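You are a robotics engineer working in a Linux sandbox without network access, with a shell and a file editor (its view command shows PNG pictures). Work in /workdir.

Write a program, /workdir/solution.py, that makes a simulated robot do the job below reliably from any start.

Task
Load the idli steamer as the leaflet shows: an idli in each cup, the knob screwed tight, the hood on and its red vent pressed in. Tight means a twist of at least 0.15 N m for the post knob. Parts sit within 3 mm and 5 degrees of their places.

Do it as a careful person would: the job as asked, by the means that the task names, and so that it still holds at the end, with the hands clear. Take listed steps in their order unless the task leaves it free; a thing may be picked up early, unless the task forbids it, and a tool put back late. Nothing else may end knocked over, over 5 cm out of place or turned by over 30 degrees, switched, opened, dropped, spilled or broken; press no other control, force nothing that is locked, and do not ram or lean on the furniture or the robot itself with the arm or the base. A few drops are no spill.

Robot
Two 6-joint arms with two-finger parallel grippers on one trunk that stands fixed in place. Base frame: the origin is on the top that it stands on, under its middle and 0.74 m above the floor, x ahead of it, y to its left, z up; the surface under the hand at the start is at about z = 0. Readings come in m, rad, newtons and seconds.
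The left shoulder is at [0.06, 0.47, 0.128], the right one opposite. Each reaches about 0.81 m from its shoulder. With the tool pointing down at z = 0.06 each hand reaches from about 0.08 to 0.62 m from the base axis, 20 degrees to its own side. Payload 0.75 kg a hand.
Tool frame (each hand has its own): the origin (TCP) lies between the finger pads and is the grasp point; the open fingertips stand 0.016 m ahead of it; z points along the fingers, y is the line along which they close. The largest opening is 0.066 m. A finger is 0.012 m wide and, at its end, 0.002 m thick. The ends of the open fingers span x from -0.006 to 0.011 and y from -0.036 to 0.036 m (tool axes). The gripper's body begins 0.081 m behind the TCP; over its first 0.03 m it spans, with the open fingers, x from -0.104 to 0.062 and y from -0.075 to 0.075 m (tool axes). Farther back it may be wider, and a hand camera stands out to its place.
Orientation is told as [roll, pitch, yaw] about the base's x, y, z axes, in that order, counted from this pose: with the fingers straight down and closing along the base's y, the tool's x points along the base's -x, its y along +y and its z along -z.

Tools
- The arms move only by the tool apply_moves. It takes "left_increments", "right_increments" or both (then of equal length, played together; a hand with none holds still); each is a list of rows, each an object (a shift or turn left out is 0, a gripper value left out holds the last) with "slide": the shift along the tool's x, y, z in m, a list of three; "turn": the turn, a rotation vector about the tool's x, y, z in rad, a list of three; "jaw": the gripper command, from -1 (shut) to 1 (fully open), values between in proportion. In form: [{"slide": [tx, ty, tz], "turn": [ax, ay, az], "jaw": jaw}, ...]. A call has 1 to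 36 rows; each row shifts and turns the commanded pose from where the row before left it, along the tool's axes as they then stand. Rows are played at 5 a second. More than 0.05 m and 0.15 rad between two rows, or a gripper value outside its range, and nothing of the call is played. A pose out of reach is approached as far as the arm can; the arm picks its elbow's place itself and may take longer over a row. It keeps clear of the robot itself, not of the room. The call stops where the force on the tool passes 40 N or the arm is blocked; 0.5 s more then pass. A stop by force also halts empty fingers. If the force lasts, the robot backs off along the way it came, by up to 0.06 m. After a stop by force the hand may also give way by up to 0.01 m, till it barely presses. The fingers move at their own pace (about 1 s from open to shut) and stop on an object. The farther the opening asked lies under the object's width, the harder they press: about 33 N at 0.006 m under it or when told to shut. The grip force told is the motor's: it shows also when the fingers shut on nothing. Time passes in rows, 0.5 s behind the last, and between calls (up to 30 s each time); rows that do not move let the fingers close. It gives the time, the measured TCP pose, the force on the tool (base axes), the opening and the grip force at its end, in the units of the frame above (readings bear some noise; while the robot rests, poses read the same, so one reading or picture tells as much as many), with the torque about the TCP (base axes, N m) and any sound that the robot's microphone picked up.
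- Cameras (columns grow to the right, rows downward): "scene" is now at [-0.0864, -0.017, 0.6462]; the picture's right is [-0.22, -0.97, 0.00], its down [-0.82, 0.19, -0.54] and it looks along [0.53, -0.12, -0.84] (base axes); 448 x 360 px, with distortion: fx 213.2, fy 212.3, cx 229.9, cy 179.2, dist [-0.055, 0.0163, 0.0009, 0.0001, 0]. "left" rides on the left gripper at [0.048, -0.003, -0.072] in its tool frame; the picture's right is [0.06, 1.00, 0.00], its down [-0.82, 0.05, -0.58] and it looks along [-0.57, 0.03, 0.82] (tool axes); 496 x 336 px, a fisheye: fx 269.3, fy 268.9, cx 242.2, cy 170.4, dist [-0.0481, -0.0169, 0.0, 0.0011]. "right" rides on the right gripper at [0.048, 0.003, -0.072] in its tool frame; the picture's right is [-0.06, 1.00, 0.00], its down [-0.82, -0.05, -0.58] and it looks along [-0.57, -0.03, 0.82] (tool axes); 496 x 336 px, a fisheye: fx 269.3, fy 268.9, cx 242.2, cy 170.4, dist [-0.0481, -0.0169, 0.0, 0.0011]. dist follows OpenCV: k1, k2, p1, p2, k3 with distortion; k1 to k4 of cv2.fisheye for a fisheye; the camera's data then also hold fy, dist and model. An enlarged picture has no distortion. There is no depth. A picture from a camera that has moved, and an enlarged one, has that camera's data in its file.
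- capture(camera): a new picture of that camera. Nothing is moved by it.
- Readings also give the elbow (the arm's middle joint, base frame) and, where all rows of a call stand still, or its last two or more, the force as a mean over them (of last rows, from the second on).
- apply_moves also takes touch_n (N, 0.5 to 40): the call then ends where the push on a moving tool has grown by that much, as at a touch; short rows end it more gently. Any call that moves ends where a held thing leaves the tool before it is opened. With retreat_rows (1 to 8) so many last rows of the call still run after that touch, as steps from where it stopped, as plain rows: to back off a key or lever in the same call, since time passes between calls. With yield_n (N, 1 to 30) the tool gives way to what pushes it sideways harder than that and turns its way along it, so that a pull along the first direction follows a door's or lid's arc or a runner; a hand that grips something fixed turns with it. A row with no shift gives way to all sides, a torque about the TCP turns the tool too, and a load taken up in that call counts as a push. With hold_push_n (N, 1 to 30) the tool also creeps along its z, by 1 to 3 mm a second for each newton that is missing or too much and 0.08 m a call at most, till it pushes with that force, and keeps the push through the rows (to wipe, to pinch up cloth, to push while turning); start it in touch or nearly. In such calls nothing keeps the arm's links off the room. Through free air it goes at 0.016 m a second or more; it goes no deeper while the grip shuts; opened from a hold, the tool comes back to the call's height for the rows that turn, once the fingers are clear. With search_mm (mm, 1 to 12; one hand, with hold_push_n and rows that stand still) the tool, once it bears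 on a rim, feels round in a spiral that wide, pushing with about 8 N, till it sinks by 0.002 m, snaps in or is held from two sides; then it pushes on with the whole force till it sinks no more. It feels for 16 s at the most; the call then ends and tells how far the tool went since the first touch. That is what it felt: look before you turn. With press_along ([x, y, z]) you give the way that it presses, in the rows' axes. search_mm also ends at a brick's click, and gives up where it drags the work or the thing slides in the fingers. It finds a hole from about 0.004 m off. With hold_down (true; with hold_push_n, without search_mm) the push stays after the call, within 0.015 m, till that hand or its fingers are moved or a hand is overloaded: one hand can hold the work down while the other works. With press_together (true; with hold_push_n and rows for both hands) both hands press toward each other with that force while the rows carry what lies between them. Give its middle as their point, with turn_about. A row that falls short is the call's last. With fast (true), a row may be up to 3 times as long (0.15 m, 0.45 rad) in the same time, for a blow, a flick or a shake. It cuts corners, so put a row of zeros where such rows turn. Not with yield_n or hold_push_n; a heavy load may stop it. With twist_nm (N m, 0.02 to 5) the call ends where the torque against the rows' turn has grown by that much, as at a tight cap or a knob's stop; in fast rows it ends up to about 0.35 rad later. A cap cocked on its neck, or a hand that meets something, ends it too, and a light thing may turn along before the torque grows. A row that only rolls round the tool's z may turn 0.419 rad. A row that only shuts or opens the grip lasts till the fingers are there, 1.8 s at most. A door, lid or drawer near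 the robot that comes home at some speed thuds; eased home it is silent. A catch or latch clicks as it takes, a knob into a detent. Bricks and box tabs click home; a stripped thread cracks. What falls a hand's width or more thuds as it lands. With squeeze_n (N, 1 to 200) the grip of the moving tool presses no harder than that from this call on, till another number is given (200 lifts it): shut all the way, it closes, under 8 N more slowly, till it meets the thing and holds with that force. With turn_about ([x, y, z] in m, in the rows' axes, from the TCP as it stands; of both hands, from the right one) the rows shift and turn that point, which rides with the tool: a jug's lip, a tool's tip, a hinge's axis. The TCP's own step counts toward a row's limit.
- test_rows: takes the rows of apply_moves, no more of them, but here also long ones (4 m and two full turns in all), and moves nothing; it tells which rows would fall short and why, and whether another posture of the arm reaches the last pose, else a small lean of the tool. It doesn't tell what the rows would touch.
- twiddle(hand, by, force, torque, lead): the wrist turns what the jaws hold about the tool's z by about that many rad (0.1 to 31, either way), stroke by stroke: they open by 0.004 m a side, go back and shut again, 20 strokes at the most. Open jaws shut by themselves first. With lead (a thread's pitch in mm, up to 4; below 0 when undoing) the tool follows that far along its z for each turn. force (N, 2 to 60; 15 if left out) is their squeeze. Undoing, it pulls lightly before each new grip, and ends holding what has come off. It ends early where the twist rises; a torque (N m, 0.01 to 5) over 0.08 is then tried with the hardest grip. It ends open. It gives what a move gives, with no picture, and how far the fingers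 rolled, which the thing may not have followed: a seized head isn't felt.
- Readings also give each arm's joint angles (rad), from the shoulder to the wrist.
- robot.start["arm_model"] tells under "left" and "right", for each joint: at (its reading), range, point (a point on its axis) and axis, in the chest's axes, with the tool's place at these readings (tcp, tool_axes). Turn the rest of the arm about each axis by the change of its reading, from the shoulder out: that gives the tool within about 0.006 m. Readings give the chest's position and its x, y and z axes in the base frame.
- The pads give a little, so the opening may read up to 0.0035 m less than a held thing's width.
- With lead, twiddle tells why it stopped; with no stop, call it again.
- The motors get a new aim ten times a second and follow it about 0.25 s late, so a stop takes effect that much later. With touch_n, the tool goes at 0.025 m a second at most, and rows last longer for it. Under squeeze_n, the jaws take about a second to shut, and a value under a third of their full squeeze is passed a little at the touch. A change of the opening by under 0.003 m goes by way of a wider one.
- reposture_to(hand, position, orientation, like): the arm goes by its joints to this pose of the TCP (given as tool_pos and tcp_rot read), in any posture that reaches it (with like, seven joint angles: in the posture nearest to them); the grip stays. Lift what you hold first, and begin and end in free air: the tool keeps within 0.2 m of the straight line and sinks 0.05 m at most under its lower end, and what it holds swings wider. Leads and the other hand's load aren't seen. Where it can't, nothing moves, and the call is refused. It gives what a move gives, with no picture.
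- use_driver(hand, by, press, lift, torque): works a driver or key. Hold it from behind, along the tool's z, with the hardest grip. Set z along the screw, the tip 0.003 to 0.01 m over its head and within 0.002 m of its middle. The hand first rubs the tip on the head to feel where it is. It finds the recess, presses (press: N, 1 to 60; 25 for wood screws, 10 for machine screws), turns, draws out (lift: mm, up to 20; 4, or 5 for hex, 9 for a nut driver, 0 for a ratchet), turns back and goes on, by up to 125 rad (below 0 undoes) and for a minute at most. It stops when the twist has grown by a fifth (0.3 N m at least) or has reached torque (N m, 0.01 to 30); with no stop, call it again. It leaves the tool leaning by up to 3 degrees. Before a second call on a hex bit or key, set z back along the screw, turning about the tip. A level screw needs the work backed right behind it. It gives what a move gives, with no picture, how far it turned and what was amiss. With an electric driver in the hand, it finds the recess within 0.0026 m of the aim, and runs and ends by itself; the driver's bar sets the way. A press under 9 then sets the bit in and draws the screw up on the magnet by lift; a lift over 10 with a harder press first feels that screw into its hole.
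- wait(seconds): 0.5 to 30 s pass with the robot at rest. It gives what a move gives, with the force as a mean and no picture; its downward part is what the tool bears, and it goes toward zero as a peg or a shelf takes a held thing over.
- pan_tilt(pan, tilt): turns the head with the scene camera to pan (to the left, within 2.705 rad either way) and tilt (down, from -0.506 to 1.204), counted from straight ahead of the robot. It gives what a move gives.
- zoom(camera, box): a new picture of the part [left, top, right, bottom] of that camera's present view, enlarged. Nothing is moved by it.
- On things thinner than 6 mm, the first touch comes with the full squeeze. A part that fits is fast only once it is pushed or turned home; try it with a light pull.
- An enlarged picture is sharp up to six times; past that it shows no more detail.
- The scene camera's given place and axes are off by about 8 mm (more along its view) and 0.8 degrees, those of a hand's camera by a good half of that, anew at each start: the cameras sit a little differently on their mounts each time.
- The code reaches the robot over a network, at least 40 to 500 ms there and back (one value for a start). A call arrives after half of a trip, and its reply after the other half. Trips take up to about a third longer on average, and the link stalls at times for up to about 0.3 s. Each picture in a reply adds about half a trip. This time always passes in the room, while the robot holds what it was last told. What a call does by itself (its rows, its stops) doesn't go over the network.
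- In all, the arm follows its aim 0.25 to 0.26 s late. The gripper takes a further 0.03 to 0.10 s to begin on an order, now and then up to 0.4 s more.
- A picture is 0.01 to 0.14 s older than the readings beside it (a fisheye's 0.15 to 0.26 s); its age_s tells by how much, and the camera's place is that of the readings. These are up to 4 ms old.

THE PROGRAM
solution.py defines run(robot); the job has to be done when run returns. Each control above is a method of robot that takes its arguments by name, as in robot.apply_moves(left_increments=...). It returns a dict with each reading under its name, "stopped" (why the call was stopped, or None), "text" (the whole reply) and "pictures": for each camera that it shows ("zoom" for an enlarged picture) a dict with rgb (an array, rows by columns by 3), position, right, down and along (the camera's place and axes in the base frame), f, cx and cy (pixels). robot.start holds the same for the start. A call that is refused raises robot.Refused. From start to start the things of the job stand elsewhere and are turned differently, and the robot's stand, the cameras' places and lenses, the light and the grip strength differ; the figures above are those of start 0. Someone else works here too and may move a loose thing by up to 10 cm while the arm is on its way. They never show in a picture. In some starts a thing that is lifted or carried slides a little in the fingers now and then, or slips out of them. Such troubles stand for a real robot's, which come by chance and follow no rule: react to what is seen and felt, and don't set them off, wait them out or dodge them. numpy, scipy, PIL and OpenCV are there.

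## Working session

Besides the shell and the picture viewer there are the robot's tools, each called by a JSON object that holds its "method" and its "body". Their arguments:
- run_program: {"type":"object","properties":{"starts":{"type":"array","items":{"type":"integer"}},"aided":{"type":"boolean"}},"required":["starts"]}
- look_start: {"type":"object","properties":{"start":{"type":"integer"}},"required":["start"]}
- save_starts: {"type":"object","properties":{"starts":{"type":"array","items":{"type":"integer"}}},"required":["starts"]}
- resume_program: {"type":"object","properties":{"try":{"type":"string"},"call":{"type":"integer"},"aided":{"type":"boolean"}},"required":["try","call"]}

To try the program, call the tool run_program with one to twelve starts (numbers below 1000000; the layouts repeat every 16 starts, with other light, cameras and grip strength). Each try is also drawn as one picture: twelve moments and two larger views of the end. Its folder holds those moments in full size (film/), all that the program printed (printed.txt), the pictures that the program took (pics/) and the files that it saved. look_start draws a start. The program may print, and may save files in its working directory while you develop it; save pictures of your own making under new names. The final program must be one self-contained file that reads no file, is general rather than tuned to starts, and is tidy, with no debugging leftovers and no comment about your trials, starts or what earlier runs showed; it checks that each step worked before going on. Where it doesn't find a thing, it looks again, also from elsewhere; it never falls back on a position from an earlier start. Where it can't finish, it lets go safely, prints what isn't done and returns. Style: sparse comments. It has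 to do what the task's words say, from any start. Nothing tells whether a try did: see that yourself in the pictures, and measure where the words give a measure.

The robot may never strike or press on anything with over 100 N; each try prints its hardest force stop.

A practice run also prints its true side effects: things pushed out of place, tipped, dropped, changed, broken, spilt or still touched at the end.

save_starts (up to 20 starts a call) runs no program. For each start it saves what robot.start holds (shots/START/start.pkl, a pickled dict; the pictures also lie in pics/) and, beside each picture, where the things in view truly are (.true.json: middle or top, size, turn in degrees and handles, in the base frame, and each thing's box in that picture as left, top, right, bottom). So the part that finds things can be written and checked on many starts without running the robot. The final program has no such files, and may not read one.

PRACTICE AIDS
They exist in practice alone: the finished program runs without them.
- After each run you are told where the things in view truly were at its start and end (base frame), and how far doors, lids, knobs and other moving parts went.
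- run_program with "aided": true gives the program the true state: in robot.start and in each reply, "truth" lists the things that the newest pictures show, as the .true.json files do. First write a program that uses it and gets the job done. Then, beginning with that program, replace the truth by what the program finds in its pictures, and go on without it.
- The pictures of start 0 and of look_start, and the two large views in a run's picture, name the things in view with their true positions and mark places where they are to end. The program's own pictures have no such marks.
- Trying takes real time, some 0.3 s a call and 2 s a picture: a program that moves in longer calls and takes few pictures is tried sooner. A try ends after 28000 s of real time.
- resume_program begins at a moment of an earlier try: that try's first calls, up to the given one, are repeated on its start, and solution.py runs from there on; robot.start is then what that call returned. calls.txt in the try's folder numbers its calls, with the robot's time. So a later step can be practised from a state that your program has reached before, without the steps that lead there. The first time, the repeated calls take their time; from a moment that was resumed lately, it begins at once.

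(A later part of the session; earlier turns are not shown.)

```bash
cd /workdir && cat src/p8_steps.py src/dbg.py
```

```text
# ------------------------------------------------------------------ the job

ROLL_LIMIT = 2.7
KNOB_SEAT, VENT_SEAT, HOOD_TOP = (COLLAR + 3 * HUB) * MM, .1663, .176
TIGHT = .33
TRIES = 7


class Job(Hands):

    def __init__(self, robot):
        super().__init__(robot)
        self.checked = 0

    def seated(self, kind):
        return [t for t in self.all(kind) if t.home]

    def find(self, kind):
        """The things of a kind that are still to be put; one that lies badly on the steamer comes first."""
        for again in (False, True):
            if again:
                self.survey()
            found = [t for t in self.all(kind) if not t.home and not t.missing]
            if found:
                return [t for t in found if t.aboard] or found
        raise Trouble('no %s was found' % kind.name)

    def inspect(self):
        """Measures from above where the steamer stands; returns the picture."""
        arm, dish = self.right, self.one(DISH)
        top = (self.tiers or [dish])[-1]
        for yaw, tilt in ((0, -5), (-40, 5), (30, 15)):
            if self.view(arm, top.place + [0, 0, .02], yaw, tilt, max(.2, .26 - top.place[2])):
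                cam = arm.picture(np.vstack([dish.hull(.01), top.hull(.015)]))
                if self.look(arm, top, .025, cam):
                    self.look(arm, dish, .003, cam)
                    return cam
        raise Trouble('the steamer is not where it was')

    def thread(self, arm, seat, top, depth, slack):
        """Lowers the load by depth into or over what it meets at the height top above seat."""
        for offset in SPIRAL:
            there = shift(*offset) @ seat
            self.aim(arm, up(top + .0025, there), slack)
            if self.lower(arm, up(top - depth, there), speed=.02) < depth / 2:
                return there
            self.lower(arm, up(top + .006, there))
            self.look_at_load(arm)
        raise Trouble('the %s does not go on' % arm.load.kind.name)

    def full_stack(self):
        """Stand-ins for the steamer when it is loaded."""
        top = up((COLLAR + 2 * HUB) * MM, self.one(DISH).T)
        return [Thing(MOULD, top)] + [Thing(CAKE, top @ shift(*(cup + [0, 0, CUP_FLOOR]) * MM)) for cup in CUPS]

    def make_room(self):
        """The knob and the vent are moved now if the loaded steamer would be in the way of taking them."""
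        gone, extra = self.all(MOULD, aboard=False) + self.all(CAKE, aboard=False), self.full_stack()
        for kind, tilts in ((KNOB, np.zeros(1)), (VENT, np.arange(0, 31, 10))):
            for thing in self.all(kind, aboard=False):
                if not thing.missing and self.pick_cost(self.right, thing, tilts, gone, extra).min() > 4:
                    self.relay(thing, tilts, gone, extra)
            gone, extra = gone + self.all(KNOB) + self.all(HOOD), extra + [Thing(HOOD, up(LEDGE * MM, self.one(DISH).T))]

    def stack_mould(self):
        arm, dish, tilts = self.right, self.one(DISH), np.arange(35, 56, 5)
        if self.tiers:
            self.survey()
        self.make_room()
        height = (COLLAR + HUB * len(self.tiers)) * MM
        top = STUD_TOP * MM - height
        mould = min(self.find(MOULD), key=lambda t: norm(t.place - SHOULDER['right']))
        later = self.put_cost(arm, mould, up(height, dish.T), tilts, top + .015)
        if norm(mould.place - SHOULDER['right']) > .735 or not (self.pick_cost(arm, mould, tilts) + later).min() < later.min() + 3:
            self.relay(mould, tilts)
        self.inspect()
        self.take(arm, mould, tilts, later)
        seat = up(height, dish.T)
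        seat = seat @ self.bring(arm, seat, top + .015, THIRDS)
        self.check_steamer()
        seat = self.thread(arm, seat, top, .012, (.0006, .001, .012))
        if self.lower(arm, up(-.002, seat)) > .005 and self.lower(arm, up(-.012, seat)) > .015:
            self.lower(arm, up(top + .01, seat))
            raise Trouble('the mould does not go down the post')
        mould.T, mould.aboard, mould.home = seat, True, True
        self.tiers.append(mould)
        self.release(arm, .06)
        self.look(arm, mould, .007)

    def cups(self):
        return [upright(self.tiers[-1].T @ shift(*(cup + [0, 0, CUP_FLOOR]) * MM)) for cup in CUPS]

    def fill_cup(self):
        arm, mould, tilts = self.right, self.tiers[-1], np.arange(-25, 26, 5)
        loose = self.find(CAKE)
        plans = {i: self.put_cost(arm, loose[0], cup, tilts, .035) for i, cup in enumerate(self.cups())
                 if all(norm(t.place - cup[:3, 3]) > .02 for t in self.seated(CAKE))}
        order = sorted(plans, key=lambda i: -min(plans[i].min(), 50) + 99 * np.isinf(plans[i].min()))
        later = plans[order[0]]
        # Those that the growing stack will hem in go first.
        costs = [(self.pick_cost(arm, t, tilts) + later).min() - min(self.pick_cost(arm, t, tilts[::2], extra=self.full_stack()).min(), 8)
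                 for t in loose]
        idli = loose[np.argmin(costs)]
        if not np.isfinite(min(costs)):
            self.relay(idli, tilts[[later.argmin()]])
        self.take(arm, idli, tilts, later)

        def cup(index, off):
            return shift(*off * unit((self.cups()[index][:3, 3] - mould.place) * [1, 1, 0])) @ self.cups()[index]

        index = next((i for i in order if np.isfinite(self.room(arm, cup(i, .006), .035)).any()), order[0])
        turned = self.bring(arm, cup(index, .006), .035)
        if not self.look(arm, mould, .007):
            self.check_steamer()
        arm.slide(up(.008, cup(index, .004)) @ turned @ inv(arm.grip))
        self.aim(arm, up(.002, cup(index, .0005)) @ turned, (.0008, .001, .04))
        idli.T, idli.aboard = cup(index, 0), True
        self.release(arm, .04)
        cam = arm.picture()
        self.look(arm, mould, .004, cam)
        self.check_cup(idli, cam, .004)

    def check_cup(self, idli, cam, slack):
        cup = min(self.cups(), key=lambda cup: norm(cup[:3, 3] - idli.place))
        T = self.sight(self.right, idli, .006, cam)
        idli.home = T is None or norm(put(T, CAKE.middle)[:2] - put(idli.T, CAKE.middle)[:2]) < slack
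        if not idli.home:
            idli.T = T
            raise Trouble('an idli does not sit in its cup')
        return cup

    def check_tier(self):
        """Looks at the full mould from above."""
        cam, mould = self.inspect(), self.tiers[-1]
        for idli in self.seated(CAKE):
            if idli.place[2] > mould.place[2] - .003:
                self.check_cup(idli, cam, .003)
        self.checked = len(self.tiers)

    def set_knob(self):
        arm, knob, tilts = self.right, self.find(KNOB)[0], np.zeros(1)
        dish = self.one(DISH)
        later = self.put_cost(arm, knob, up(STUD_TOP * MM, dish.T), tilts, .035)
        if not (self.pick_cost(arm, knob, tilts) + later).min() < 12:
            self.relay(knob, tilts)
        self.take(arm, knob, tilts, later)
        turned = self.bring(arm, up(STUD_TOP * MM, dish.T), .035)
        if not self.look(arm, self.tiers[-1], .007):
            self.check_steamer()
        seat = up(STUD_TOP * MM, dish.T) @ turned
        self.aim(arm, up(.003, seat), (.0005, .001, .012))
        self.lower(arm, up(-.004, seat), speed=.015)
        knob.aboard = True

    def stroke(self, arm):
        """Turns the knob as far as the wrist goes, bearing down so that the dish stays; False where the twist rose."""
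        while arm.q[5] < ROLL_LIMIT - .1:
            arm.press(13)
            if not arm.roll(min(ROLL_LIMIT - arm.q[5], 2.1), .06, twist_nm=.13):
                return False
        return True

    def tighten(self, arm):
        """Turns on in small steps; returns the last twist that was felt."""
        arm.press(18)
        felt = [0]
        while len(felt) < 30 and arm.q[5] < ROLL_LIMIT + .2 and felt[-1] < TIGHT and arm.roll(.02, .03):
            felt.append((arm.twist() + arm.reply['right_moment'][2]) / 2)
        return felt[-1]

    def regrip(self, arm, knob):
        if arm.load:
            arm.press(0)
            arm.load = None
            arm.jaws(.054)
        else:
            cost = self.pick_cost(arm, knob, np.zeros(1))[0]
            above = up(.05, upright(knob.T) @ grasps(KNOB, np.zeros(1))[0, cost.argmin()])
            self.go(arm, above)
            arm.jaws(.054)
            if self.look(arm, knob, .012):
                arm.slide(shift(*put(knob.T, KNOB.middle) - put(above, [0, 0, KNOB.depth])) @ above)
        arm.roll(-ROLL_LIMIT - arm.q[5], .4)
        T = self.sight(arm, knob, .005)
        if T is None:
            knob.aboard, knob.missing = False, True
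            raise Trouble('the knob is not to be seen on the post')
        self.move_steamer(knob, shift(*T[:2, 3], knob.place[2]))
        knob.T = upright(T)
        goal = shift(*put(T, KNOB.middle)) @ turn('z', heading(arm.tool() @ DOWN)) @ DOWN @ shift(-.001, 0, -KNOB.depth - .001)
        arm.settle(goal, [0, 0, KNOB.depth], (.001, .0015, .025))
        arm.jaws(0, squeeze_n=SQUEEZE[KNOB])
        arm.load, arm.grip = knob, inv(arm.tool()) @ knob.T
        self.check_grip(arm)

    def screw_knob(self):
        arm, knob = self.right, self.one(KNOB)
        felt = 0 if arm.load else TIGHT / 2
        for _ in range(14):
            if not arm.load or arm.q[5] > ROLL_LIMIT - .1:
                self.regrip(arm, knob)
            felt = self.tighten(arm) if felt >= TIGHT / 2 or not self.stroke(arm) else 0
            self.check_grip(arm)
            if felt >= TIGHT:
                break
        arm.press(0)
        self.release(arm, .04)
        self.look(arm, self.tiers[-1], .007)
        self.look(arm, knob, .005)
        if felt < TIGHT or knob.place[2] - self.one(DISH).place[2] > KNOB_SEAT + .004:
            raise Trouble('the knob does not come tight on the mould')
        knob.home = True

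    def put_hood(self):
        arm, dish, tilts, rise = self.right, self.one(DISH), np.arange(40, 61, 5), .165
        self.survey()
        self.make_room()
        hood = self.find(HOOD)[0]
        later = self.put_cost(arm, hood, up(LEDGE * MM, dish.T), tilts, rise)
        if not hood.aboard:
            if not (self.pick_cost(arm, hood, tilts) + later).min() < later.min() + 8:
                self.relay(hood, tilts)
            self.inspect()
        self.take(arm, hood, tilts, later)
        seat = up(LEDGE * MM, dish.T)
        seat = seat @ self.bring(arm, seat, rise)
        self.check_steamer()
        self.aim(arm, up(.03, seat), (.001, .002, .01))
        self.aim(arm, up(.012, seat), (.0006, .001, .01))
        self.lower(arm, up(-.001, seat), speed=.02)
        hood.aboard = True
        self.release(arm, .06)
        self.look(arm, hood, .007)
        off = put(hood.T, HOOD.middle) - put(seat, HOOD.middle)
        if norm(off[:2]) > .004 or off[2] > .003:
            raise Trouble('the hood does not sit in the dish')
        hood.T, hood.home = shift(*off) @ seat, True

    def press_vent(self):
        arm, vent, hood, tilts = self.right, self.find(VENT)[0], self.one(HOOD), np.arange(0, 31, 10)
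        later = self.put_cost(arm, vent, up(HOOD_TOP, hood.T), tilts, .03)
        if not (self.pick_cost(arm, vent, tilts) + later).min() < 12:
            self.relay(vent, tilts)
        self.take(arm, vent, tilts, later)
        turned = self.bring(arm, up(HOOD_TOP, hood.T), .03)
        if not self.look(arm, hood, .007):
            self.check_steamer()
        arm.heard = []
        self.thread(arm, up(VENT_SEAT, hood.T) @ turned, HOOD_TOP - VENT_SEAT, .008, (.0005, .001, .015))
        for force in (15, 25):
            arm.press(force)
            if 'snap' in arm.heard:
                break
        arm.press(0)
        self.check_grip(arm)
        vent.aboard = True
        self.release(arm, .04)
        seen = self.look(arm, vent, .005)
        off = vent.place - put(hood.T, [0, 0, VENT_SEAT])
        if not (arm.heard[-1:] == ['snap'] and norm(off) < .005 or seen and norm(off[:2]) < .003 and off[2] < .001):
            raise Trouble('the vent is not pressed in')
        vent.home = True

    def put_aside(self, arm):
        """Frees the hand: the load is left on the steamer if it is there, else set down on the table."""
        self.check_grip(arm)
        if arm.load.aboard:
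            arm.press(0)
            return self.release(arm, .04)
        for spot in self.spots(arm.load)[:150:3]:
            if self.room(arm, spot, .03).min() < 4:
                return self.set_down(arm, spot)
        raise Trouble('there is no free place for the ' + arm.load.kind.name)

    def recover(self):
        for arm in self.arms:
            if arm.load:
                self.put_aside(arm)
            arm.jaws(OPEN)
        if self.calibrated:
            self.survey()

    def remaining(self):
        """The steps that are still to be done, in their order."""
        tiers, idlis, knob = len(self.tiers), len(self.seated(CAKE)), self.one(KNOB)
        steps = [] if self.calibrated else [self.calibrate]
        for tier in range(1, 4):
            steps += [self.stack_mould] * (tiers < tier) + [self.fill_cup] * min(3, 3 * tier - idlis)
            steps += [self.check_tier] * (self.checked < tier)
        steps += [self.set_knob] * (not (knob and knob.aboard))
        return steps + [s for s, kind in ((self.screw_knob, KNOB), (self.put_hood, HOOD), (self.press_vent, VENT)) if not self.seated(kind)]

    def attempt(self, action):
        try:
            action()
        except (Trouble, self.robot.Refused, ValueError, ArithmeticError, LookupError) as trouble:
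            print('%s: %s' % (action.__name__.replace('_', ' '), trouble))
            return False
        return True


def run(robot):
    job = Job(robot)
    fewest, failures = np.inf, 0
    while job.remaining() and failures < TRIES:
        if len(job.remaining()) < fewest:
            fewest, failures = len(job.remaining()), 0
        if not job.attempt(job.remaining()[0]):
            failures += 1
            any(job.attempt(job.recover) for _ in range(4))
    for arm in job.arms:
        job.attempt(lambda: job.park(arm))
    if job.remaining():
        print('Not done:', ', '.join(action.__name__.replace('_', ' ') for action in job.remaining()))


# ==== dev instrumentation (not in the final file)
import time, traceback, functools, os
LOG=open('dbg.txt','w'); ST=dict(t=0,depth=0,n=0,truth=[],job=None,t0=time.time())
np.set_printoptions(linewidth=220,suppress=True,precision=1)
def log(*a): print('%6.1f'%ST['t'],' '*ST['depth'],*a,file=LOG,flush=True)
def show(cam,fits=(),g=.75):
    im=(255*(np.clip(cam.rgb[...,::-1],0,255)/255.)**g).astype(np.uint8)
    for f in fits:
        for c,X,n,goal,w,rim in f.marks:
            if c is not cam: continue
            uv=cam.project(put(f.T,X))
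            for u,r,k in zip(uv,((uv-goal)*n).sum(1),w):
                cv2.circle(im,tuple(int(x) for x in u*8),9,(255,0,255) if k==0 else (255,255,0) if abs(r)<1.5 else (0,0,255),-1,cv2.LINE_AA,3)
    return im
import pickle
REC=dict(calls=[],fits=[],truth=[])
_read=Arm.read
def read(self,reply):
    _read(self,reply)
    if hasattr(self,'command'): REC['calls'].append(dict(call=ST.get('call'),t=ST['t'],side=self.side,q=self.q.copy(),command=self.command.copy(),bias=self.bias.copy(),F=reply[self.side+'_ft_force'],M=reply[self.side+'_moment'],width=self.width,load=self.load and self.load.kind.name,who=[f.name for f in traceback.extract_stack() if f.name!='g'][-7:-1]))
Arm.read=read
_picture=Arm.picture
def picture(self,points=None):
    cam=_picture(self,points); cam.meta=dict(call=ST.get('call'),last=ST.get('last'),side=self.side,tool=self.tool(),width=self.width,pose=cam.pose); return cam
Arm.picture=picture
_fit=Fit.__init__
def fit_init(self,cams,shape,T,*a,**k):
    _fit(self,cams,shape,T,*a,**k)
    import sys
    who=sys._getframe(1).f_code.co_name
    if who=='<listcomp>': who=sys._getframe(2).f_code.co_name
    if who in ('detect','study','find_post','find_fingers') or ST.get('quiet'): return
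    ST['n']+=1; name='f%03d_%s'%(ST['n'],who.strip('<>'))
    os.makedirs('fits',exist_ok=True); cv2.imwrite('fits/%s.jpg'%name,show(cams[0],[self]))
    d=gap(inv(T)@self.T)
    REC['fits'].append(dict(name=name,meta=getattr(cams[0],'meta',None),kind=([x.name for x in (DISH,MOULD,CAKE,KNOB,VENT,HOOD) if x.shape is shape]+['post'])[0],guess=T,T=self.T,share=self.share))
    log(name,shape.colour,'share %.2f n %d'%(self.share,self.count),'at',self.T[:3,3]*1000,'moved',(self.T-T)[:3,3]*1000,'lean %.1f turned %.1f'%(np.degrees(lean(self.T)),np.degrees(d[5])))
Fit.__init__=fit_init
def name_of(a):
    return a.kind.name+str((a.place*1000).round()) if isinstance(a,Thing) else a.side if isinstance(a,Arm) else str((a[:3,3]*1000).round(1)) if getattr(a,'shape',0)==(4,4) else ''
def traced(cls,name,after=None):
    f=getattr(cls,name)
    @functools.wraps(f)
    def g(self,*a,**k):
        if after is None: log('>',name,*[name_of(x) for x in a])
        ST['depth']+=1
        try: r=f(self,*a,**k)
        except Trouble as e:
            if not getattr(e,'seen',0): log('!! TROUBLE',e); e.seen=1
            raise
        finally: ST['depth']-=1
        if after: log(name,after(self,r,*a,**k))
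        return r
    setattr(cls,name,g)
def force(arm): return 'F %s w %.1f'%(np.array(arm.reply[arm.side+'_ft_force']),arm.width*1000)
def off(arm,T): return 'off %s %s'%((arm.tool()@arm.grip-T)[:3,3]*1000,np.degrees(gap(arm.tool()@arm.grip@inv(T))[3:]))
def pose(T): return 'at %s yaw %.0f tilt %.0f'%(T[:3,3]*1000,np.degrees(np.arctan2(-T[0,1],T[1,1])),np.degrees(np.arctan2(-T[2,0],-T[2,2])))
for n in [n for c in (Job,Hands) for n in vars(c) if n in 'stack_mould fill_cup check_tier set_knob screw_knob put_hood press_vent recover take relay set_down inspect thread put_aside'.split()]+['calibrate','survey']: traced(Job,n)
traced(Job,'aim',lambda s,r,arm,T,*a,**k: off(arm,T)+' '+force(arm))
traced(Job,'lower',lambda s,r,arm,T,*a,**k: 'to %.1f '%(T[2,3]*1000)+off(arm,T)+' '+force(arm))
traced(Job,'go',lambda s,r,arm,T,*a,**k: arm.side+' '+pose(T)+' off %s'%((arm.tool()-T)[:3,3]*1000))
traced(Job,'look_at_load',lambda s,r,arm,*a,**k: 'slid %.1f middle in tool %s rot %s '%(r*1000,put(arm.grip,arm.load.kind.middle)*1000,np.degrees(np.arctan2(arm.grip[:2,2],-arm.grip[2,2])))+force(arm))
def tr(*names): return str([(t['centre'],t['yaw'])+((t['tilt'],) if t['tilt'] else ()) for n in names for t in ST['truth'] if t['name']==n])
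def wrist(a): return 'q6 %.2f tw %.2f Mz %.2f '%(a.q[5],a.twist(),a.reply[a.side+'_moment'][2])+force(a)+' tcp %s '%(a.tool()[:3,3]*1000)+tr('steamer dish','post knob')
traced(Arm,'press',lambda s,r,*a,**k: '%s '%a+wrist(s))
traced(Arm,'roll',lambda s,r,*a,**k: wrist(s))
traced(Job,'check_steamer',lambda s,r: '%.2f'%r)
traced(Job,'check_cup',lambda s,r,idli,*a: 'ok')
def rel():
    d=[t for t in ST['truth'] if t['name']=='steamer dish']
    return d and str([((t['yaw']-d[0]['yaw']+60)%120-60,t['tilt']) for t in sorted(ST['truth'],key=lambda t:t['centre'][2]) if t['name']=='idli mould' and t['centre'][2]>.03])
_inspect=Job.inspect
def inspect(self):
    r=_inspect(self); d=self.one(DISH)
    log('  steamer',d.place*1000,'yaw %.1f'%np.degrees(wrap(heading(d.T)-np.pi/2,THIRD)),'top askew',[round(float(np.degrees(wrap(heading(t.T)-heading(d.T),THIRD))),1) for t in self.tiers[-1:]],'true',tr('steamer dish'),rel()); return r
Job.inspect=inspect
_detect=Job.detect
def detect(self,cam,kind,middle,half,count):
    r=_detect(self,cam,kind,middle,half,count)
    if kind is DISH or len(r)<count: log('  detect',kind.name,len(r),'of',count,[(f.T[:2,3]*1000,round(f.share,2)) for f in r[:1]])
    return r
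Job.detect=detect
KINDS={k.name:k for k in (DISH,MOULD,CAKE,KNOB,VENT,HOOD)}
class Saver(pickle.Pickler):
    def persistent_id(s,o): return o.name if isinstance(o,Kind) else 'robot' if isinstance(o,Spy) else 'class '+o.__name__ if isinstance(o,type) and o in (Job,Arm,Thing,Cam) else None
def snapshot(job):
    n=ST.get('call',0); os.makedirs('snap',exist_ok=True); log('snapshot',n)
    Saver(open('snap/%d.pkl'%n,'wb')).dump((job,job.robot.start,ST['t']))
def restore(robot,run,call):
    class Loader(pickle.Unpickler):
        def persistent_load(s,p): return robot if p=='robot' else globals()[p[6:]] if p.startswith('class ') else KINDS[p]
    job,robot.start,ST['t']=Loader(open('/workdir/runs/%s/snap/%d.pkl'%(run,call),'rb')).load(); ST['call']=call
    return job
_attempt=Job.attempt
def attempt(self,action):
    snapshot(self)
    def loud():
        try: action()
        except Trouble: raise
        except Exception: log('!! EXC',traceback.format_exc()); raise
    loud.__name__=action.__name__
    return _attempt(self,loud)
Job.attempt=attempt
class Spy:
    def __init__(s,r): s.r=r; s.start=r.start; s.Refused=r.Refused
    def __getattr__(s,name):
        f=getattr(s.r,name)
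        def g(**k):
            r=f(**k); ST['t']=r.get('time_s',ST['t'])
            if r.get('truth'): ST['truth']=r['truth']
            extra=[l for l in r['text'].split('\n') if not l.startswith(('left_','right_','time_s','chest','head pan'))] if name not in('capture','zoom','pan_tilt') else []
            extra=[l for l in extra if not l.startswith('Played')]
            ST['call']=ST.get('call',0)+1; ST['last']=name
            extra=[l for l in extra if l.strip() and not l.startswith(('stopped: no','truth')) and 'joints allow' not in l]
            if extra or r.get('stopped'): log('  ##',name,r.get('stopped'),'|'.join(extra)[:300])
            if r.get('truth'): REC['truth'].append((ST['call'],r['truth']))
            return r
        return g
_run=run
def run(robot):
    try: DEV(Spy(robot))
    except Exception: log(traceback.format_exc()); print('EXC',traceback.format_exc()[-300:])
    try: log('TRUTH',tr('steamer dish','idli mould','idli','post knob','steamer hood','steam vent'))
    except Exception: pass
    pickle.dump(REC,open('rec.pkl','wb'))
    log('end; real %.0f s'%(time.time()-ST['t0']))
DEV=_run
```

```bash
cd /workdir && cat dev/lg; ls runs | tail -20; for s in 100 101 102 103 104 105 106 107; do echo == $s; grep -n "TROUBLE" runs/015_start$s/dbg.txt | cut -c1-150; done; grep -h check_steamer runs/015_start*/dbg.txt | awk '{print $3}' | sort -n | tr '\n' ' '
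```

```text
#!/bin/bash
# lg run start pattern [lines]
awk -v p="$3" '$0~p{f=1} f' /workdir/runs/$1_start$2/dbg.txt | grep -v -E "f[0-9]*_look_at_load|> (release|bring|thread|inspect)|None [a-z]* joints allow[^|]*$" | cut -c1-${5:-170} | head -${4:-40}
009_start6
010_start19
010_start21
010_start28
010_start6
011_start19
012_start19
013_start32
013_start36
013_start39
013_start43
014_start32
015_start100
015_start101
015_start102
015_start103
015_start104
015_start105
015_start106
015_start107
== 100
126: 228.2    !! TROUBLE an idli does not sit in its cup
== 101
24:  86.0   !! TROUBLE something was moved while the cameras were checked
518:1063.5   !! TROUBLE the hood has slid too far in the fingers
557:1096.3    !! TROUBLE the hood is not where it was
572:1104.2   !! TROUBLE no hood was found
586:1113.7   !! TROUBLE no hood was found
600:1123.1   !! TROUBLE no hood was found
614:1132.6   !! TROUBLE no hood was found
628:1142.1   !! TROUBLE no hood was found
== 102
52: 156.5    !! TROUBLE the fingers did not get round the idli
== 103
56: 150.3    !! TROUBLE the right arm was stopped: stopped in row 8 (right hand): the held thing left the tool; the commanded pose is now the measured
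60: 151.4    !! TROUBLE the idli is not in the fingers
458: 924.0    !! TROUBLE no room to grasp the vent
468: 931.2    !! TROUBLE no room to grasp the vent
477: 934.8    !! TROUBLE no room to grasp the vent
486: 938.5    !! TROUBLE no room to grasp the vent
495: 942.1    !! TROUBLE no room to grasp the vent
504: 945.6    !! TROUBLE no room to grasp the vent
513: 949.2    !! TROUBLE no room to grasp the vent
== 104
90: 214.2    !! TROUBLE the idli is not where it was
462:1060.0    !! TROUBLE the fingers did not get round the hood
502:1154.2    !! TROUBLE the fingers did not get round the vent
516:1183.6    !! TROUBLE the fingers did not get round the vent
542:1247.3   !! TROUBLE the vent is not pressed in
== 105
522: 973.6   !! TROUBLE the hood does not sit in the dish
561:1032.4    !! TROUBLE the vent is not where it was
573:1038.7   !! TROUBLE no vent was found
584:1044.0   !! TROUBLE no vent was found
595:1049.1   !! TROUBLE no vent was found
606:1054.4   !! TROUBLE no vent was found
617:1059.7   !! TROUBLE no vent was found
628:1064.8   !! TROUBLE no vent was found
== 106
24:  83.4   !! TROUBLE something was moved while the cameras were checked
234: 455.1    !! TROUBLE the right arm was stopped: stopped in row 2 (right hand): the held thing left the tool; the commanded pose is now the measure
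238: 456.1    !! TROUBLE the idli is not in the fingers
320: 583.5     !! TROUBLE the idli is not in the fingers
563:1088.1   !! TROUBLE the vent is not pressed in
== 107
102: 195.5    !! TROUBLE the right arm was stopped: stopped in row 11 (right hand): the held thing left the tool; the commanded pose is now the measur
106: 196.7    !! TROUBLE the idli is not in the fingers
0.66 0.66 0.67 0.67 0.67 0.67 0.70 0.71 0.71 0.71 0.71 0.71 0.71 0.71 0.71 0.73 0.81 0.82 0.82 0.82 0.82 0.82 0.82 0.84 0.89 0.89 0.93 0.93 0.93 0.98 0.99 1.00 
```

```bash
cd /workdir && n=$(grep -n "> put_hood" runs/015_start101/dbg.txt | head -1 | cut -d: -f1); sed -n "$((n-22)),$((n+50))p" runs/015_start101/dbg.txt | cut -c1-210
```

```text
1007.0   roll q6 0.66 tw 0.33 Mz 0.04 F [ 2.5  2.3 15. ] w 27.3 tcp [ 395.4 -174.2  161.1] [([0.396, -0.175, 0.078], -89.0), ([0.396, -0.175, 0.157], -76.0)]
1007.9   roll q6 0.68 tw 0.33 Mz 0.12 F [ 1.4 -0.9 12.4] w 27.3 tcp [ 395.2 -174.1  161.1] [([0.396, -0.175, 0.079], -89.0), ([0.396, -0.175, 0.157], -77.0)]
1009.3   press 18 q6 0.67 tw 0.11 Mz -0.11 F [ 0.7  2.5 20.6] w 27.3 tcp [ 395.4 -174.1  161. ] [([0.396, -0.175, 0.078], -89.0), ([0.396, -0.175, 0.157], -76.0)]
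1010.2   roll q6 0.67 tw 0.30 Mz 0.03 F [ 1.6  2.2 20.6] w 27.2 tcp [ 395.3 -174.2  161.3] [([0.396, -0.175, 0.078], -89.0), ([0.396, -0.175, 0.157], -76.0)]
1011.2   roll q6 0.68 tw 0.39 Mz 0.11 F [-0.6 -2.2 16.9] w 27.2 tcp [ 395.3 -174.2  161.2] [([0.396, -0.175, 0.078], -89.0), ([0.396, -0.175, 0.157], -77.0)]
1012.1   roll q6 0.71 tw 0.36 Mz 0.08 F [-0.1 -1.7 18.9] w 27.2 tcp [ 395.3 -174.2  161.2] [([0.396, -0.175, 0.078], -89.0), ([0.396, -0.175, 0.157], -78.0)]
1013.1   roll q6 0.72 tw 0.38 Mz 0.16 F [ 1.7  0.3 21.8] w 27.2 tcp [ 395.4 -174.3  161.2] [([0.396, -0.175, 0.078], -89.0), ([0.396, -0.175, 0.157], -79.0)]
1014.0   roll q6 0.75 tw 0.35 Mz 0.13 F [ 1.  -0.3 20.6] w 27.2 tcp [ 395.4 -174.3  161.2] [([0.396, -0.175, 0.078], -89.0), ([0.396, -0.175, 0.157], -80.0)]
1014.9   roll q6 0.76 tw 0.46 Mz 0.15 F [-0.1 -1.6 17.3] w 27.2 tcp [ 395.5 -174.3  161.2] [([0.396, -0.175, 0.078], -89.0), ([0.396, -0.175, 0.157], -81.0)]
1015.9   roll q6 0.78 tw 0.41 Mz 0.13 F [ 1.7  1.2 21.1] w 27.2 tcp [ 395.5 -174.3  161.2] [([0.396, -0.175, 0.078], -89.0), ([0.396, -0.175, 0.157], -82.0)]
1016.8   roll q6 0.80 tw 0.41 Mz 0.20 F [ 0.1  0.1 20.9] w 27.2 tcp [ 395.2 -174.   161.2] [([0.396, -0.175, 0.078], -89.0), ([0.396, -0.175, 0.157], -83.0)]
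1017.8   roll q6 0.82 tw 0.42 Mz 0.15 F [ 0.4 -1.2 18. ] w 27.2 tcp [ 395.2 -174.   161.2] [([0.396, -0.175, 0.078], -89.0), ([0.396, -0.175, 0.157], -84.0)]
1018.7   roll q6 0.84 tw 0.43 Mz 0.15 F [ 1.2  0.4 20.5] w 27.2 tcp [ 395.2 -174.   161.2] [([0.396, -0.175, 0.078], -89.0), ([0.396, -0.175, 0.157], -85.0)]
1019.7   roll q6 0.86 tw 0.44 Mz 0.17 F [ 0.3 -0.7 20.6] w 27.2 tcp [ 395.2 -174.   161.2] [([0.396, -0.175, 0.078], -89.0), ([0.396, -0.175, 0.157], -86.0)]
1020.7   roll q6 0.88 tw 0.47 Mz 0.17 F [ 0.5 -1.4 19.3] w 27.2 tcp [ 395.2 -174.   161.2] [([0.396, -0.175, 0.078], -89.0), ([0.396, -0.175, 0.157], -87.0)]
1021.7   roll q6 0.90 tw 0.40 Mz 0.22 F [ 0.7  0.4 19.9] w 27.2 tcp [ 395.1 -174.1  161.2] [([0.396, -0.175, 0.078], -89.0), ([0.396, -0.175, 0.157], -89.0)]
1022.6   roll q6 0.92 tw 0.41 Mz 0.19 F [-0.1 -0.8 18.2] w 27.2 tcp [ 395.1 -174.1  161.2] [([0.396, -0.175, 0.078], -89.0), ([0.396, -0.175, 0.157], -90.0)]
1023.5   roll q6 0.94 tw 0.44 Mz 0.22 F [-0.1 -1.5 18.6] w 27.2 tcp [ 395.1 -174.1  161.2] [([0.396, -0.175, 0.078], -89.0), ([0.396, -0.175, 0.157], -91.0)]
1024.9   press 0 q6 0.94 tw -0.03 Mz -0.08 F [-1.3 -2.4  0.2] w 27.2 tcp [ 394.9 -174.6  161.5] [([0.395, -0.175, 0.079], -89.0), ([0.395, -0.175, 0.157], -91.0)]
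1028.3   f140_genexpr orange share 0.94 n 120 at [ 394.3 -174.2  104.4] moved [-9.5 -9.2 -0.1] lean 0.3 turned -3.5
1028.3   f141_genexpr green share 0.42 n 72 at [ 385.4 -184.1  138.6] moved [ 1.3 -1.3  0. ] lean 1.5 turned -0.0
1028.3  snapshot 567
1028.3  > put_hood
1028.3   > survey
1033.0    go right at [ 300. -470.  300.] yaw -0 tilt -0 off [ 4.8 -3.3  0.4]
1033.0      detect dish 0 of 1 []
1033.0   > inspect
1039.1    go right at [ 396.8 -172.   244.8] yaw 42 tilt -5 off [-9.2  1.5  3.6]
1039.1    f142_genexpr orange share 0.70 n 194 at [ 393.8 -173.7  104.3] moved [-0.6  0.5 -0.2] lean 0.3 turned 0.0
1039.1    f143_genexpr green share 0.90 n 99 at [ 394.5 -173.4   -0.6] moved [ 0.9  0.2 -1.1] lean 0.1 turned -0.0
1039.1     steamer [ 394.6 -173.4   -0.6] yaw 33.6 top askew [-5.1] true [([0.395, -0.175, 0.079], -89.0)] [(-1.0, 0), (-2.0, 0), (-2.0, 0)]
1039.1   > take right hood[511.   0.   0.]  
1043.0    go right at [480.4 -31.5 222.4] yaw 46 tilt 40 off [-4.6  3.3 -1.4]
1043.0    f144_genexpr green share 0.97 n 100 at [510.    0.7   0.1] moved [0.1 1.  0.1] lean 0.2 turned -0.0
1058.5     f145_genexpr green share 0.97 n 61 at [507.1   0.6  21.7] moved [-1.8 -1.8  0.5] lean 0.5 turned 0.0
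1058.5    look_at_load slid 1.4 middle in tool [0.  0.2 7.7] rot [-40.2  -0.2] F [-4.9 -5.3 -3.2] w 29.2
1063.5   go right at [ 390.9 -176.7  361.3] yaw 40 tilt 40 off [ 1.7  1.2 -2.7]
1063.5    f146_genexpr green share 0.71 n 59 at [ 397.6 -168.5  183.7] moved [2.4 2.7 0.5] lean 1.4 turned 0.0
1063.5    f147_genexpr green share 0.66 n 59 at [ 418.1 -152.2  186.2] moved [22.9 19.1  3. ] lean 10.1 turned 0.0
1063.5    f148_genexpr green share 0.66 n 65 at [ 413.1 -155.3  179.6] moved [15.  13.4  1. ] lean 6.1 turned 0.0
1063.5    f149_genexpr green share 0.45 n 67 at [ 399.2 -168.4  178.5] moved [ 7.6  5.8 -0.8] lean 2.8 turned 0.0
1063.5    f150_genexpr green share 0.59 n 66 at [ 423.6 -146.6  187. ] moved [24.8 21.7 -0. ] lean 10.5 turned 0.0
1063.5    f151_genexpr green share 0.68 n 57 at [ 384.2 -180.6  185. ] moved [ 8.3  6.9 -0.2] lean 4.3 turned 0.0
1063.5    f152_genexpr green share 0.61 n 59 at [ 442.7 -131.2  195.5] moved [28.3 23.8 10.6] lean 21.8 turned 0.0
1063.5    f153_genexpr green share 0.74 n 31 at [ 358.  -203.1  192.3] moved [0.8 0.3 1.3] lean 17.3 turned 0.0
1063.5    f154_genexpr green share 0.68 n 60 at [ 448.5 -124.6  199.8] moved [15.2 14.6  9.4] lean 25.5 turned 0.0
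1063.5   look_at_load slid 6.8 middle in tool [-1.9  0.1  7.4] rot [-57.4  -0.1] F [3.3 3.9 3.4] w 29.4
1063.5   !! TROUBLE the hood has slid too far in the fingers
1063.5  snapshot 592
1063.5  > recover
1065.6   > put_aside right
1065.6    > set_down right [204.  11.   0.]
1070.6     go right at [205.    3.8 201.9] yaw 97 tilt 57 off [-4.3 -4.1 -1.4]
1070.6      f155_genexpr green share 0.74 n 31 at [201.5  -3.4  28.4] moved [ 1.4 -7.9 -0.2] lean 3.4 turned -0.0
1070.6      f156_genexpr green share 0.70 n 30 at [200.7  -4.2  28.3] moved [ 0.6 -8.7 -0.2] lean 3.5 turned -0.0
1070.6      f157_genexpr green share 0.68 n 60 at [197.7  16.5  25.7] moved [-1.8  7.1  0.4] lean 1.2 turned 0.0
1070.6      f158_genexpr green share 0.69 n 62 at [198.6  17.4  25. ] moved [-1.9 16.2  1.5] lean 4.8 turned 0.0
1070.6      f159_genexpr green share 0.42 n 40 at [197.8  15.9  33.2] moved [-1.9  8.1 -0.4] lean 1.5 turned 0.0
1070.6      f160_genexpr green share 0.56 n 36 at [204.9 -40.8  35.2] moved [  1.5 -20.6   4.3] lean 17.4 turned -0.0
1070.6      f161_genexpr green share 0.54 n 56 at [197.4  26.9  30.6] moved [ 0.5 -2.4  0.6] lean 7.8 turned 0.0
1070.6      f162_genexpr green share 0.54 n 37 at [206.9 -53.7  40.7] moved [ 0.4 -9.4  3.9] lean 22.7 turned -0.0
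1070.6      f163_genexpr green share 0.57 n 58 at [192.6  63.6  39.6] moved [-1.  10.1  4.4] lean 20.3 turned 0.0
1070.6     look_at_load slid 1.4 middle in tool [-1.4  0.3  7.4] rot [-60.    0.2] F [ 0.8 -0.1 -0.4] w 29.3
1073.6     lower to -2.0 off [0.9 2.  6.1] [ 0.7  0.2 -0.2] F [-0.2 -1.1  5.7] w 29.3
1078.2   > survey
1083.5    go right at [ 300. -470.  300.] yaw -0 tilt -0 off [6.7 1.8 1. ]
1083.5      detect dish 0 of 1 []
1083.5      detect hood 0 of 1 []
1083.5  snapshot 606
1083.5  > put_hood
1083.5   > survey
1083.5      detect dish 0 of 1 []
1083.5      detect hood 0 of 1 []
```

```bash
cd /workdir && cat dev/tr.py; python3 dev/tr.py 015_start101 "steamer hood" 575 600; python3 dev/tr.py 015_start101 "steamer dish" 575 600;  cat dev/moves.py; ls runs/015_start101 runs/015_start101/film
```

```text
"""tr.py run name call0 call1: the truth of a thing over calls."""
import pickle,sys,numpy as np
R=pickle.load(open('/workdir/runs/%s/rec.pkl'%sys.argv[1],'rb')); calls={c['call']:c for c in R['calls']}; last={}
for c,tr in R['truth']:
    now=[(t['centre'],t['yaw'],t['tilt']) for t in tr if t['name']==sys.argv[2]]
    new=[n for n in now if n not in last.get(0,[])]; last[0]=now
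    if int(sys.argv[3])<=c<=int(sys.argv[4]):
        k=calls.get(c); print(c,k and '%.1f w%.1f F%s %s'%(k['t'],k['width']*1000,k['F'],'/'.join(k['who'][-4:-1])),new)
575 1039.1 w36.1 F[-4.6, -4.8, -2.5] go/follow/play []
576 None []
577 1043.0 w36.1 F[1.0, 0.5, 1.9] go/follow/play []
578 None []
579 1044.7 w43.1 F[-2.0, -3.4, -1.6] take/grasp/jaws []
580 1046.8 w43.1 F[-2.9, -3.5, -0.4] slide/follow/play []
581 1048.3 w43.1 F[0.3, 0.1, 0.7] slide/follow/play []
582 1049.4 w43.1 F[-1.9, -2.5, -0.4] grasp/settle/play []
583 1050.6 w43.1 F[-3.3, -4.1, -0.5] grasp/settle/play []
584 1051.7 w43.1 F[-3.1, -4.8, -1.5] grasp/settle/play []
585 1052.9 w43.2 F[-1.9, -1.7, 2.3] grasp/settle/play []
586 1054.0 w43.4 F[-2.0, -3.2, -0.5] grasp/settle/play []
587 1055.1 w43.4 F[-1.6, -3.0, -0.2] grasp/settle/play []
588 1056.7 w29.2 F[-3.5, -4.9, 0.2] take/grasp/jaws [([0.509, 0.0, 0.088], -90.0, 0)]
589 1058.5 w29.2 F[-4.9, -5.3, -3.2] slide/follow/play [([0.509, 0.001, 0.11], -90.0, 1)]
590 None []
591 1063.5 w29.4 F[3.3, 3.9, 3.4] go/follow/play [([0.428, -0.146, 0.281], -90.0, 30)]
592 None [([0.428, -0.146, 0.281], -90.0, 31)]
593 1065.6 w65.8 F[-0.3, 1.0, -1.2] loud/recover/jaws [([0.428, -0.146, 0.282], -90.0, 31)]
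594 1070.6 w29.3 F[0.8, -0.1, -0.4] go/follow/play [([0.192, 0.063, 0.14], -26.0, 47)]
595 None [([0.192, 0.063, 0.138], -26.0, 47)]
596 1073.6 w29.3 F[-0.2, -1.1, 5.7] slide/follow/play [([0.198, 0.071, 0.12], -25.0, 51)]
597 1074.9 w38.3 F[0.0, -0.1, 2.1] set_down/release/jaws [([0.199, 0.071, 0.119], -23.0, 55)]
598 1076.7 w38.3 F[2.0, 3.2, -1.4] slide/follow/play [([0.211, 0.055, 0.084], 10.0, 92)]
599 1078.2 w66.1 F[1.4, 3.8, -0.3] loud/recover/jaws [([0.227, 0.062, 0.083], 9.0, 91)]
600 1083.5 w66.1 F[-0.8, 0.1, -2.2] go/follow/play []
575 1039.1 w36.1 F[-4.6, -4.8, -2.5] go/follow/play []
576 None []
577 1043.0 w36.1 F[1.0, 0.5, 1.9] go/follow/play []
578 None []
579 1044.7 w43.1 F[-2.0, -3.4, -1.6] take/grasp/jaws []
580 1046.8 w43.1 F[-2.9, -3.5, -0.4] slide/follow/play []
581 1048.3 w43.1 F[0.3, 0.1, 0.7] slide/follow/play []
582 1049.4 w43.1 F[-1.9, -2.5, -0.4] grasp/settle/play []
583 1050.6 w43.1 F[-3.3, -4.1, -0.5] grasp/settle/play []
584 1051.7 w43.1 F[-3.1, -4.8, -1.5] grasp/settle/play []
585 1052.9 w43.2 F[-1.9, -1.7, 2.3] grasp/settle/play []
586 1054.0 w43.4 F[-2.0, -3.2, -0.5] grasp/settle/play []
587 1055.1 w43.4 F[-1.6, -3.0, -0.2] grasp/settle/play []
588 1056.7 w29.2 F[-3.5, -4.9, 0.2] take/grasp/jaws []
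589 1058.5 w29.2 F[-4.9, -5.3, -3.2] slide/follow/play []
590 None []
591 1063.5 w29.4 F[3.3, 3.9, 3.4] go/follow/play []
592 None []
593 1065.6 w65.8 F[-0.3, 1.0, -1.2] loud/recover/jaws []
594 1070.6 w29.3 F[0.8, -0.1, -0.4] go/follow/play []
595 None []
596 1073.6 w29.3 F[-0.2, -1.1, 5.7] slide/follow/play []
597 1074.9 w38.3 F[0.0, -0.1, 2.1] set_down/release/jaws []
598 1076.7 w38.3 F[2.0, 3.2, -1.4] slide/follow/play []
599 1078.2 w66.1 F[1.4, 3.8, -0.3] loud/recover/jaws []
600 1083.5 w66.1 F[-0.8, 0.1, -2.2] go/follow/play []
"""moves.py run... : things that moved while not in a hand (from the truth)."""
import pickle,sys,numpy as np
from scipy.optimize import linear_sum_assignment as lsa
for run in sys.argv[1:]:
    R=pickle.load(open('/workdir/runs/%s/rec.pkl'%run,'rb')); calls={c['call']:c for c in R['calls']}; known={}; prev=None; out=[]
    for c,tr in R['truth']:
        cc=calls.get(c); load=cc and cc['load']
        for name in {t['name'] for t in tr}:
            now=np.array([t['centre']+[t['tilt']/1000] for t in tr if t['name']==name]); old=known.get(name)
            if old is None: known[name]=now; continue
            D=np.linalg.norm(old[:,None]-now,axis=-1); i,j=lsa(D)
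            new=[k for k in range(len(now)) if k not in j]
            total={'idli':9,'idli mould':3}.get(name,1)
            order=np.argsort(-D[i,j])
            for n,k in enumerate(order):
                a,b=i[k],j[k]; held=n==0 and any(x and x['load'] and x['load'] in name.split()[-1:] for x in (cc,prev))
                if D[a,b]>.05 and len(old)<total and not held: new.append(b); continue
                if D[a,b]>.0035 and not held and not (now[b][2]>.025 and name!='steamer dish' and D[a,b]<.008):
                    out.append('%s t%.0f %s %s->%s %s'%(c,cc['t'] if cc else -1,name,(old[a]*1000).round().astype(int),(now[b]*1000).round().astype(int),cc and '/'.join(cc['who'][-5:-1])))
                old[a]=now[b]
            known[name]=np.vstack([old,now[new]])
        prev=cc or prev
    print(run,len(out)); print('\n'.join('  '+o for o in out[:22]))
runs/015_start101:
calls.txt
dbg.txt
film
film.png
fits
pics
printed.txt
rec.pkl
snap
solution.py

runs/015_start101/film:
00_0s.png
01_34s.png
02_78s.png
03_125s.png
04_182s.png
05_268s.png
06_371s.png
07_517s.png
08_720s.png
09_848s.png
10_996s.png
11_1154s.png
```

```bash
cd /workdir && cat dev/lib.py dev/replay.py dev/sub.py; sed -n 588,594p runs/015_start101/calls.txt | cut -c1-600
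```

```text
import sys,pickle,time; sys.path[:0]=['/workdir','/workdir/dev']
import glob
exec(''.join(open(f).read() for f in sorted(glob.glob('/workdir/src/p[1-6]*.py'))))
from view import mont, scatter
np.set_printoptions(linewidth=200,suppress=True,precision=2)
NAMES={'steamer dish':DISH,'idli mould':MOULD,'idli':CAKE,'post knob':KNOB,'steam vent':VENT,'steamer hood':HOOD}
def true_things(truth):
    return [(NAMES[t['name']],shift(*t['centre'][:2],max(t['foot_top_z'][0],0))@turn('z',rad(t['yaw']+90))@shift(.0049 if t['name']=='idli mould' else 0),t) for t in truth if t['name'] in NAMES]
def show(cam,fits=(),up=1,g=.75,blind=True):
    im=(255*(np.clip(cam.rgb[...,::-1],0,255)/255.)**g).astype(np.uint8)
    if blind: im[cv2.morphologyEx(cam.blind,cv2.MORPH_GRADIENT,np.ones((2,2),np.uint8))>0]=(0,200,255)
    im=cv2.resize(im,None,fx=up,fy=up,interpolation=cv2.INTER_CUBIC)
    for f in fits:
        for c,X,n,goal,w,rim in f.marks:
            if c is not cam: continue
            uv=cam.project(put(f.T,X))
            for u,r,k in zip(uv,((uv-goal)*n).sum(1),w):
                cv2.circle(im,tuple(int(x) for x in ((u+.5)*up-.5)*8),8,(255,0,255) if k==0 else (255,255,0) if abs(r)<1.2 else (0,0,255),-1,cv2.LINE_AA,3)
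    return im
from lib import *
import json,os
def load_cam(run,meta):
    calls=[int(l.split()[0]) for l in open('/workdir/runs/%s/calls.txt'%run) if l.split()[-1] in('capture','zoom')]
    pics=[p for p in sorted(glob.glob('/workdir/runs/%s/pics/*.png'%run)) if '/000_' not in p]
    p=pics[calls.index(meta['call'])]
    pic=json.load(open(p[:-4]+'.json')); pic['rgb']=cv2.imread(p)[...,::-1]
    cam=Cam(pic,meta['pose'])
    for finger in finger_hulls(meta['width']): cam.cover(put(meta['tool'],finger))
    return cam
def fits_of(run,kind=None,who=None):
    R=pickle.load(open('/workdir/runs/%s/rec.pkl'%run,'rb')); seen=set()
    for f in R['fits']:
        if f['meta'] and kind in (None,f['kind']) and (who is None or f['name'][5:] in who) and f['meta']['call'] not in seen:
            seen.add(f['meta']['call']); yield f
def sub(p,*pairs):
    p='/workdir/src/'+p; s=open(p).read()
    for a,b in pairs:
        assert s.count(a)==1,(p,a,s.count(a))
        s=s.replace(a,b)
    open(p,'w').write(s)
def redef(p,head,text):
    """Replaces the def that starts with head (up to the next def/class of the same or less depth)."""
    import re
    p='/workdir/src/'+p; s=open(p).read(); assert s.count(head)==1,(head,s.count(head))
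    i=s.index(head); ind=len(head)-len(head.lstrip(' ')); m=re.search(r'\n\n+(?= {0,%d}\S)'%ind,re.sub(r'(?s)""".*?"""',lambda m:'x'*len(m.group(0)),s[i:]))
    j=i+m.start() if m else len(s.rstrip('\n'))
    open(p,'w').write(s[:i]+text.strip('\n')+s[j:])
588 1056.7 s apply_moves
589 1058.5 s apply_moves
590 1058.7 s zoom
591 1063.5 s apply_moves
592 1063.7 s zoom
593 1065.6 s apply_moves
594 1070.6 s apply_moves
```

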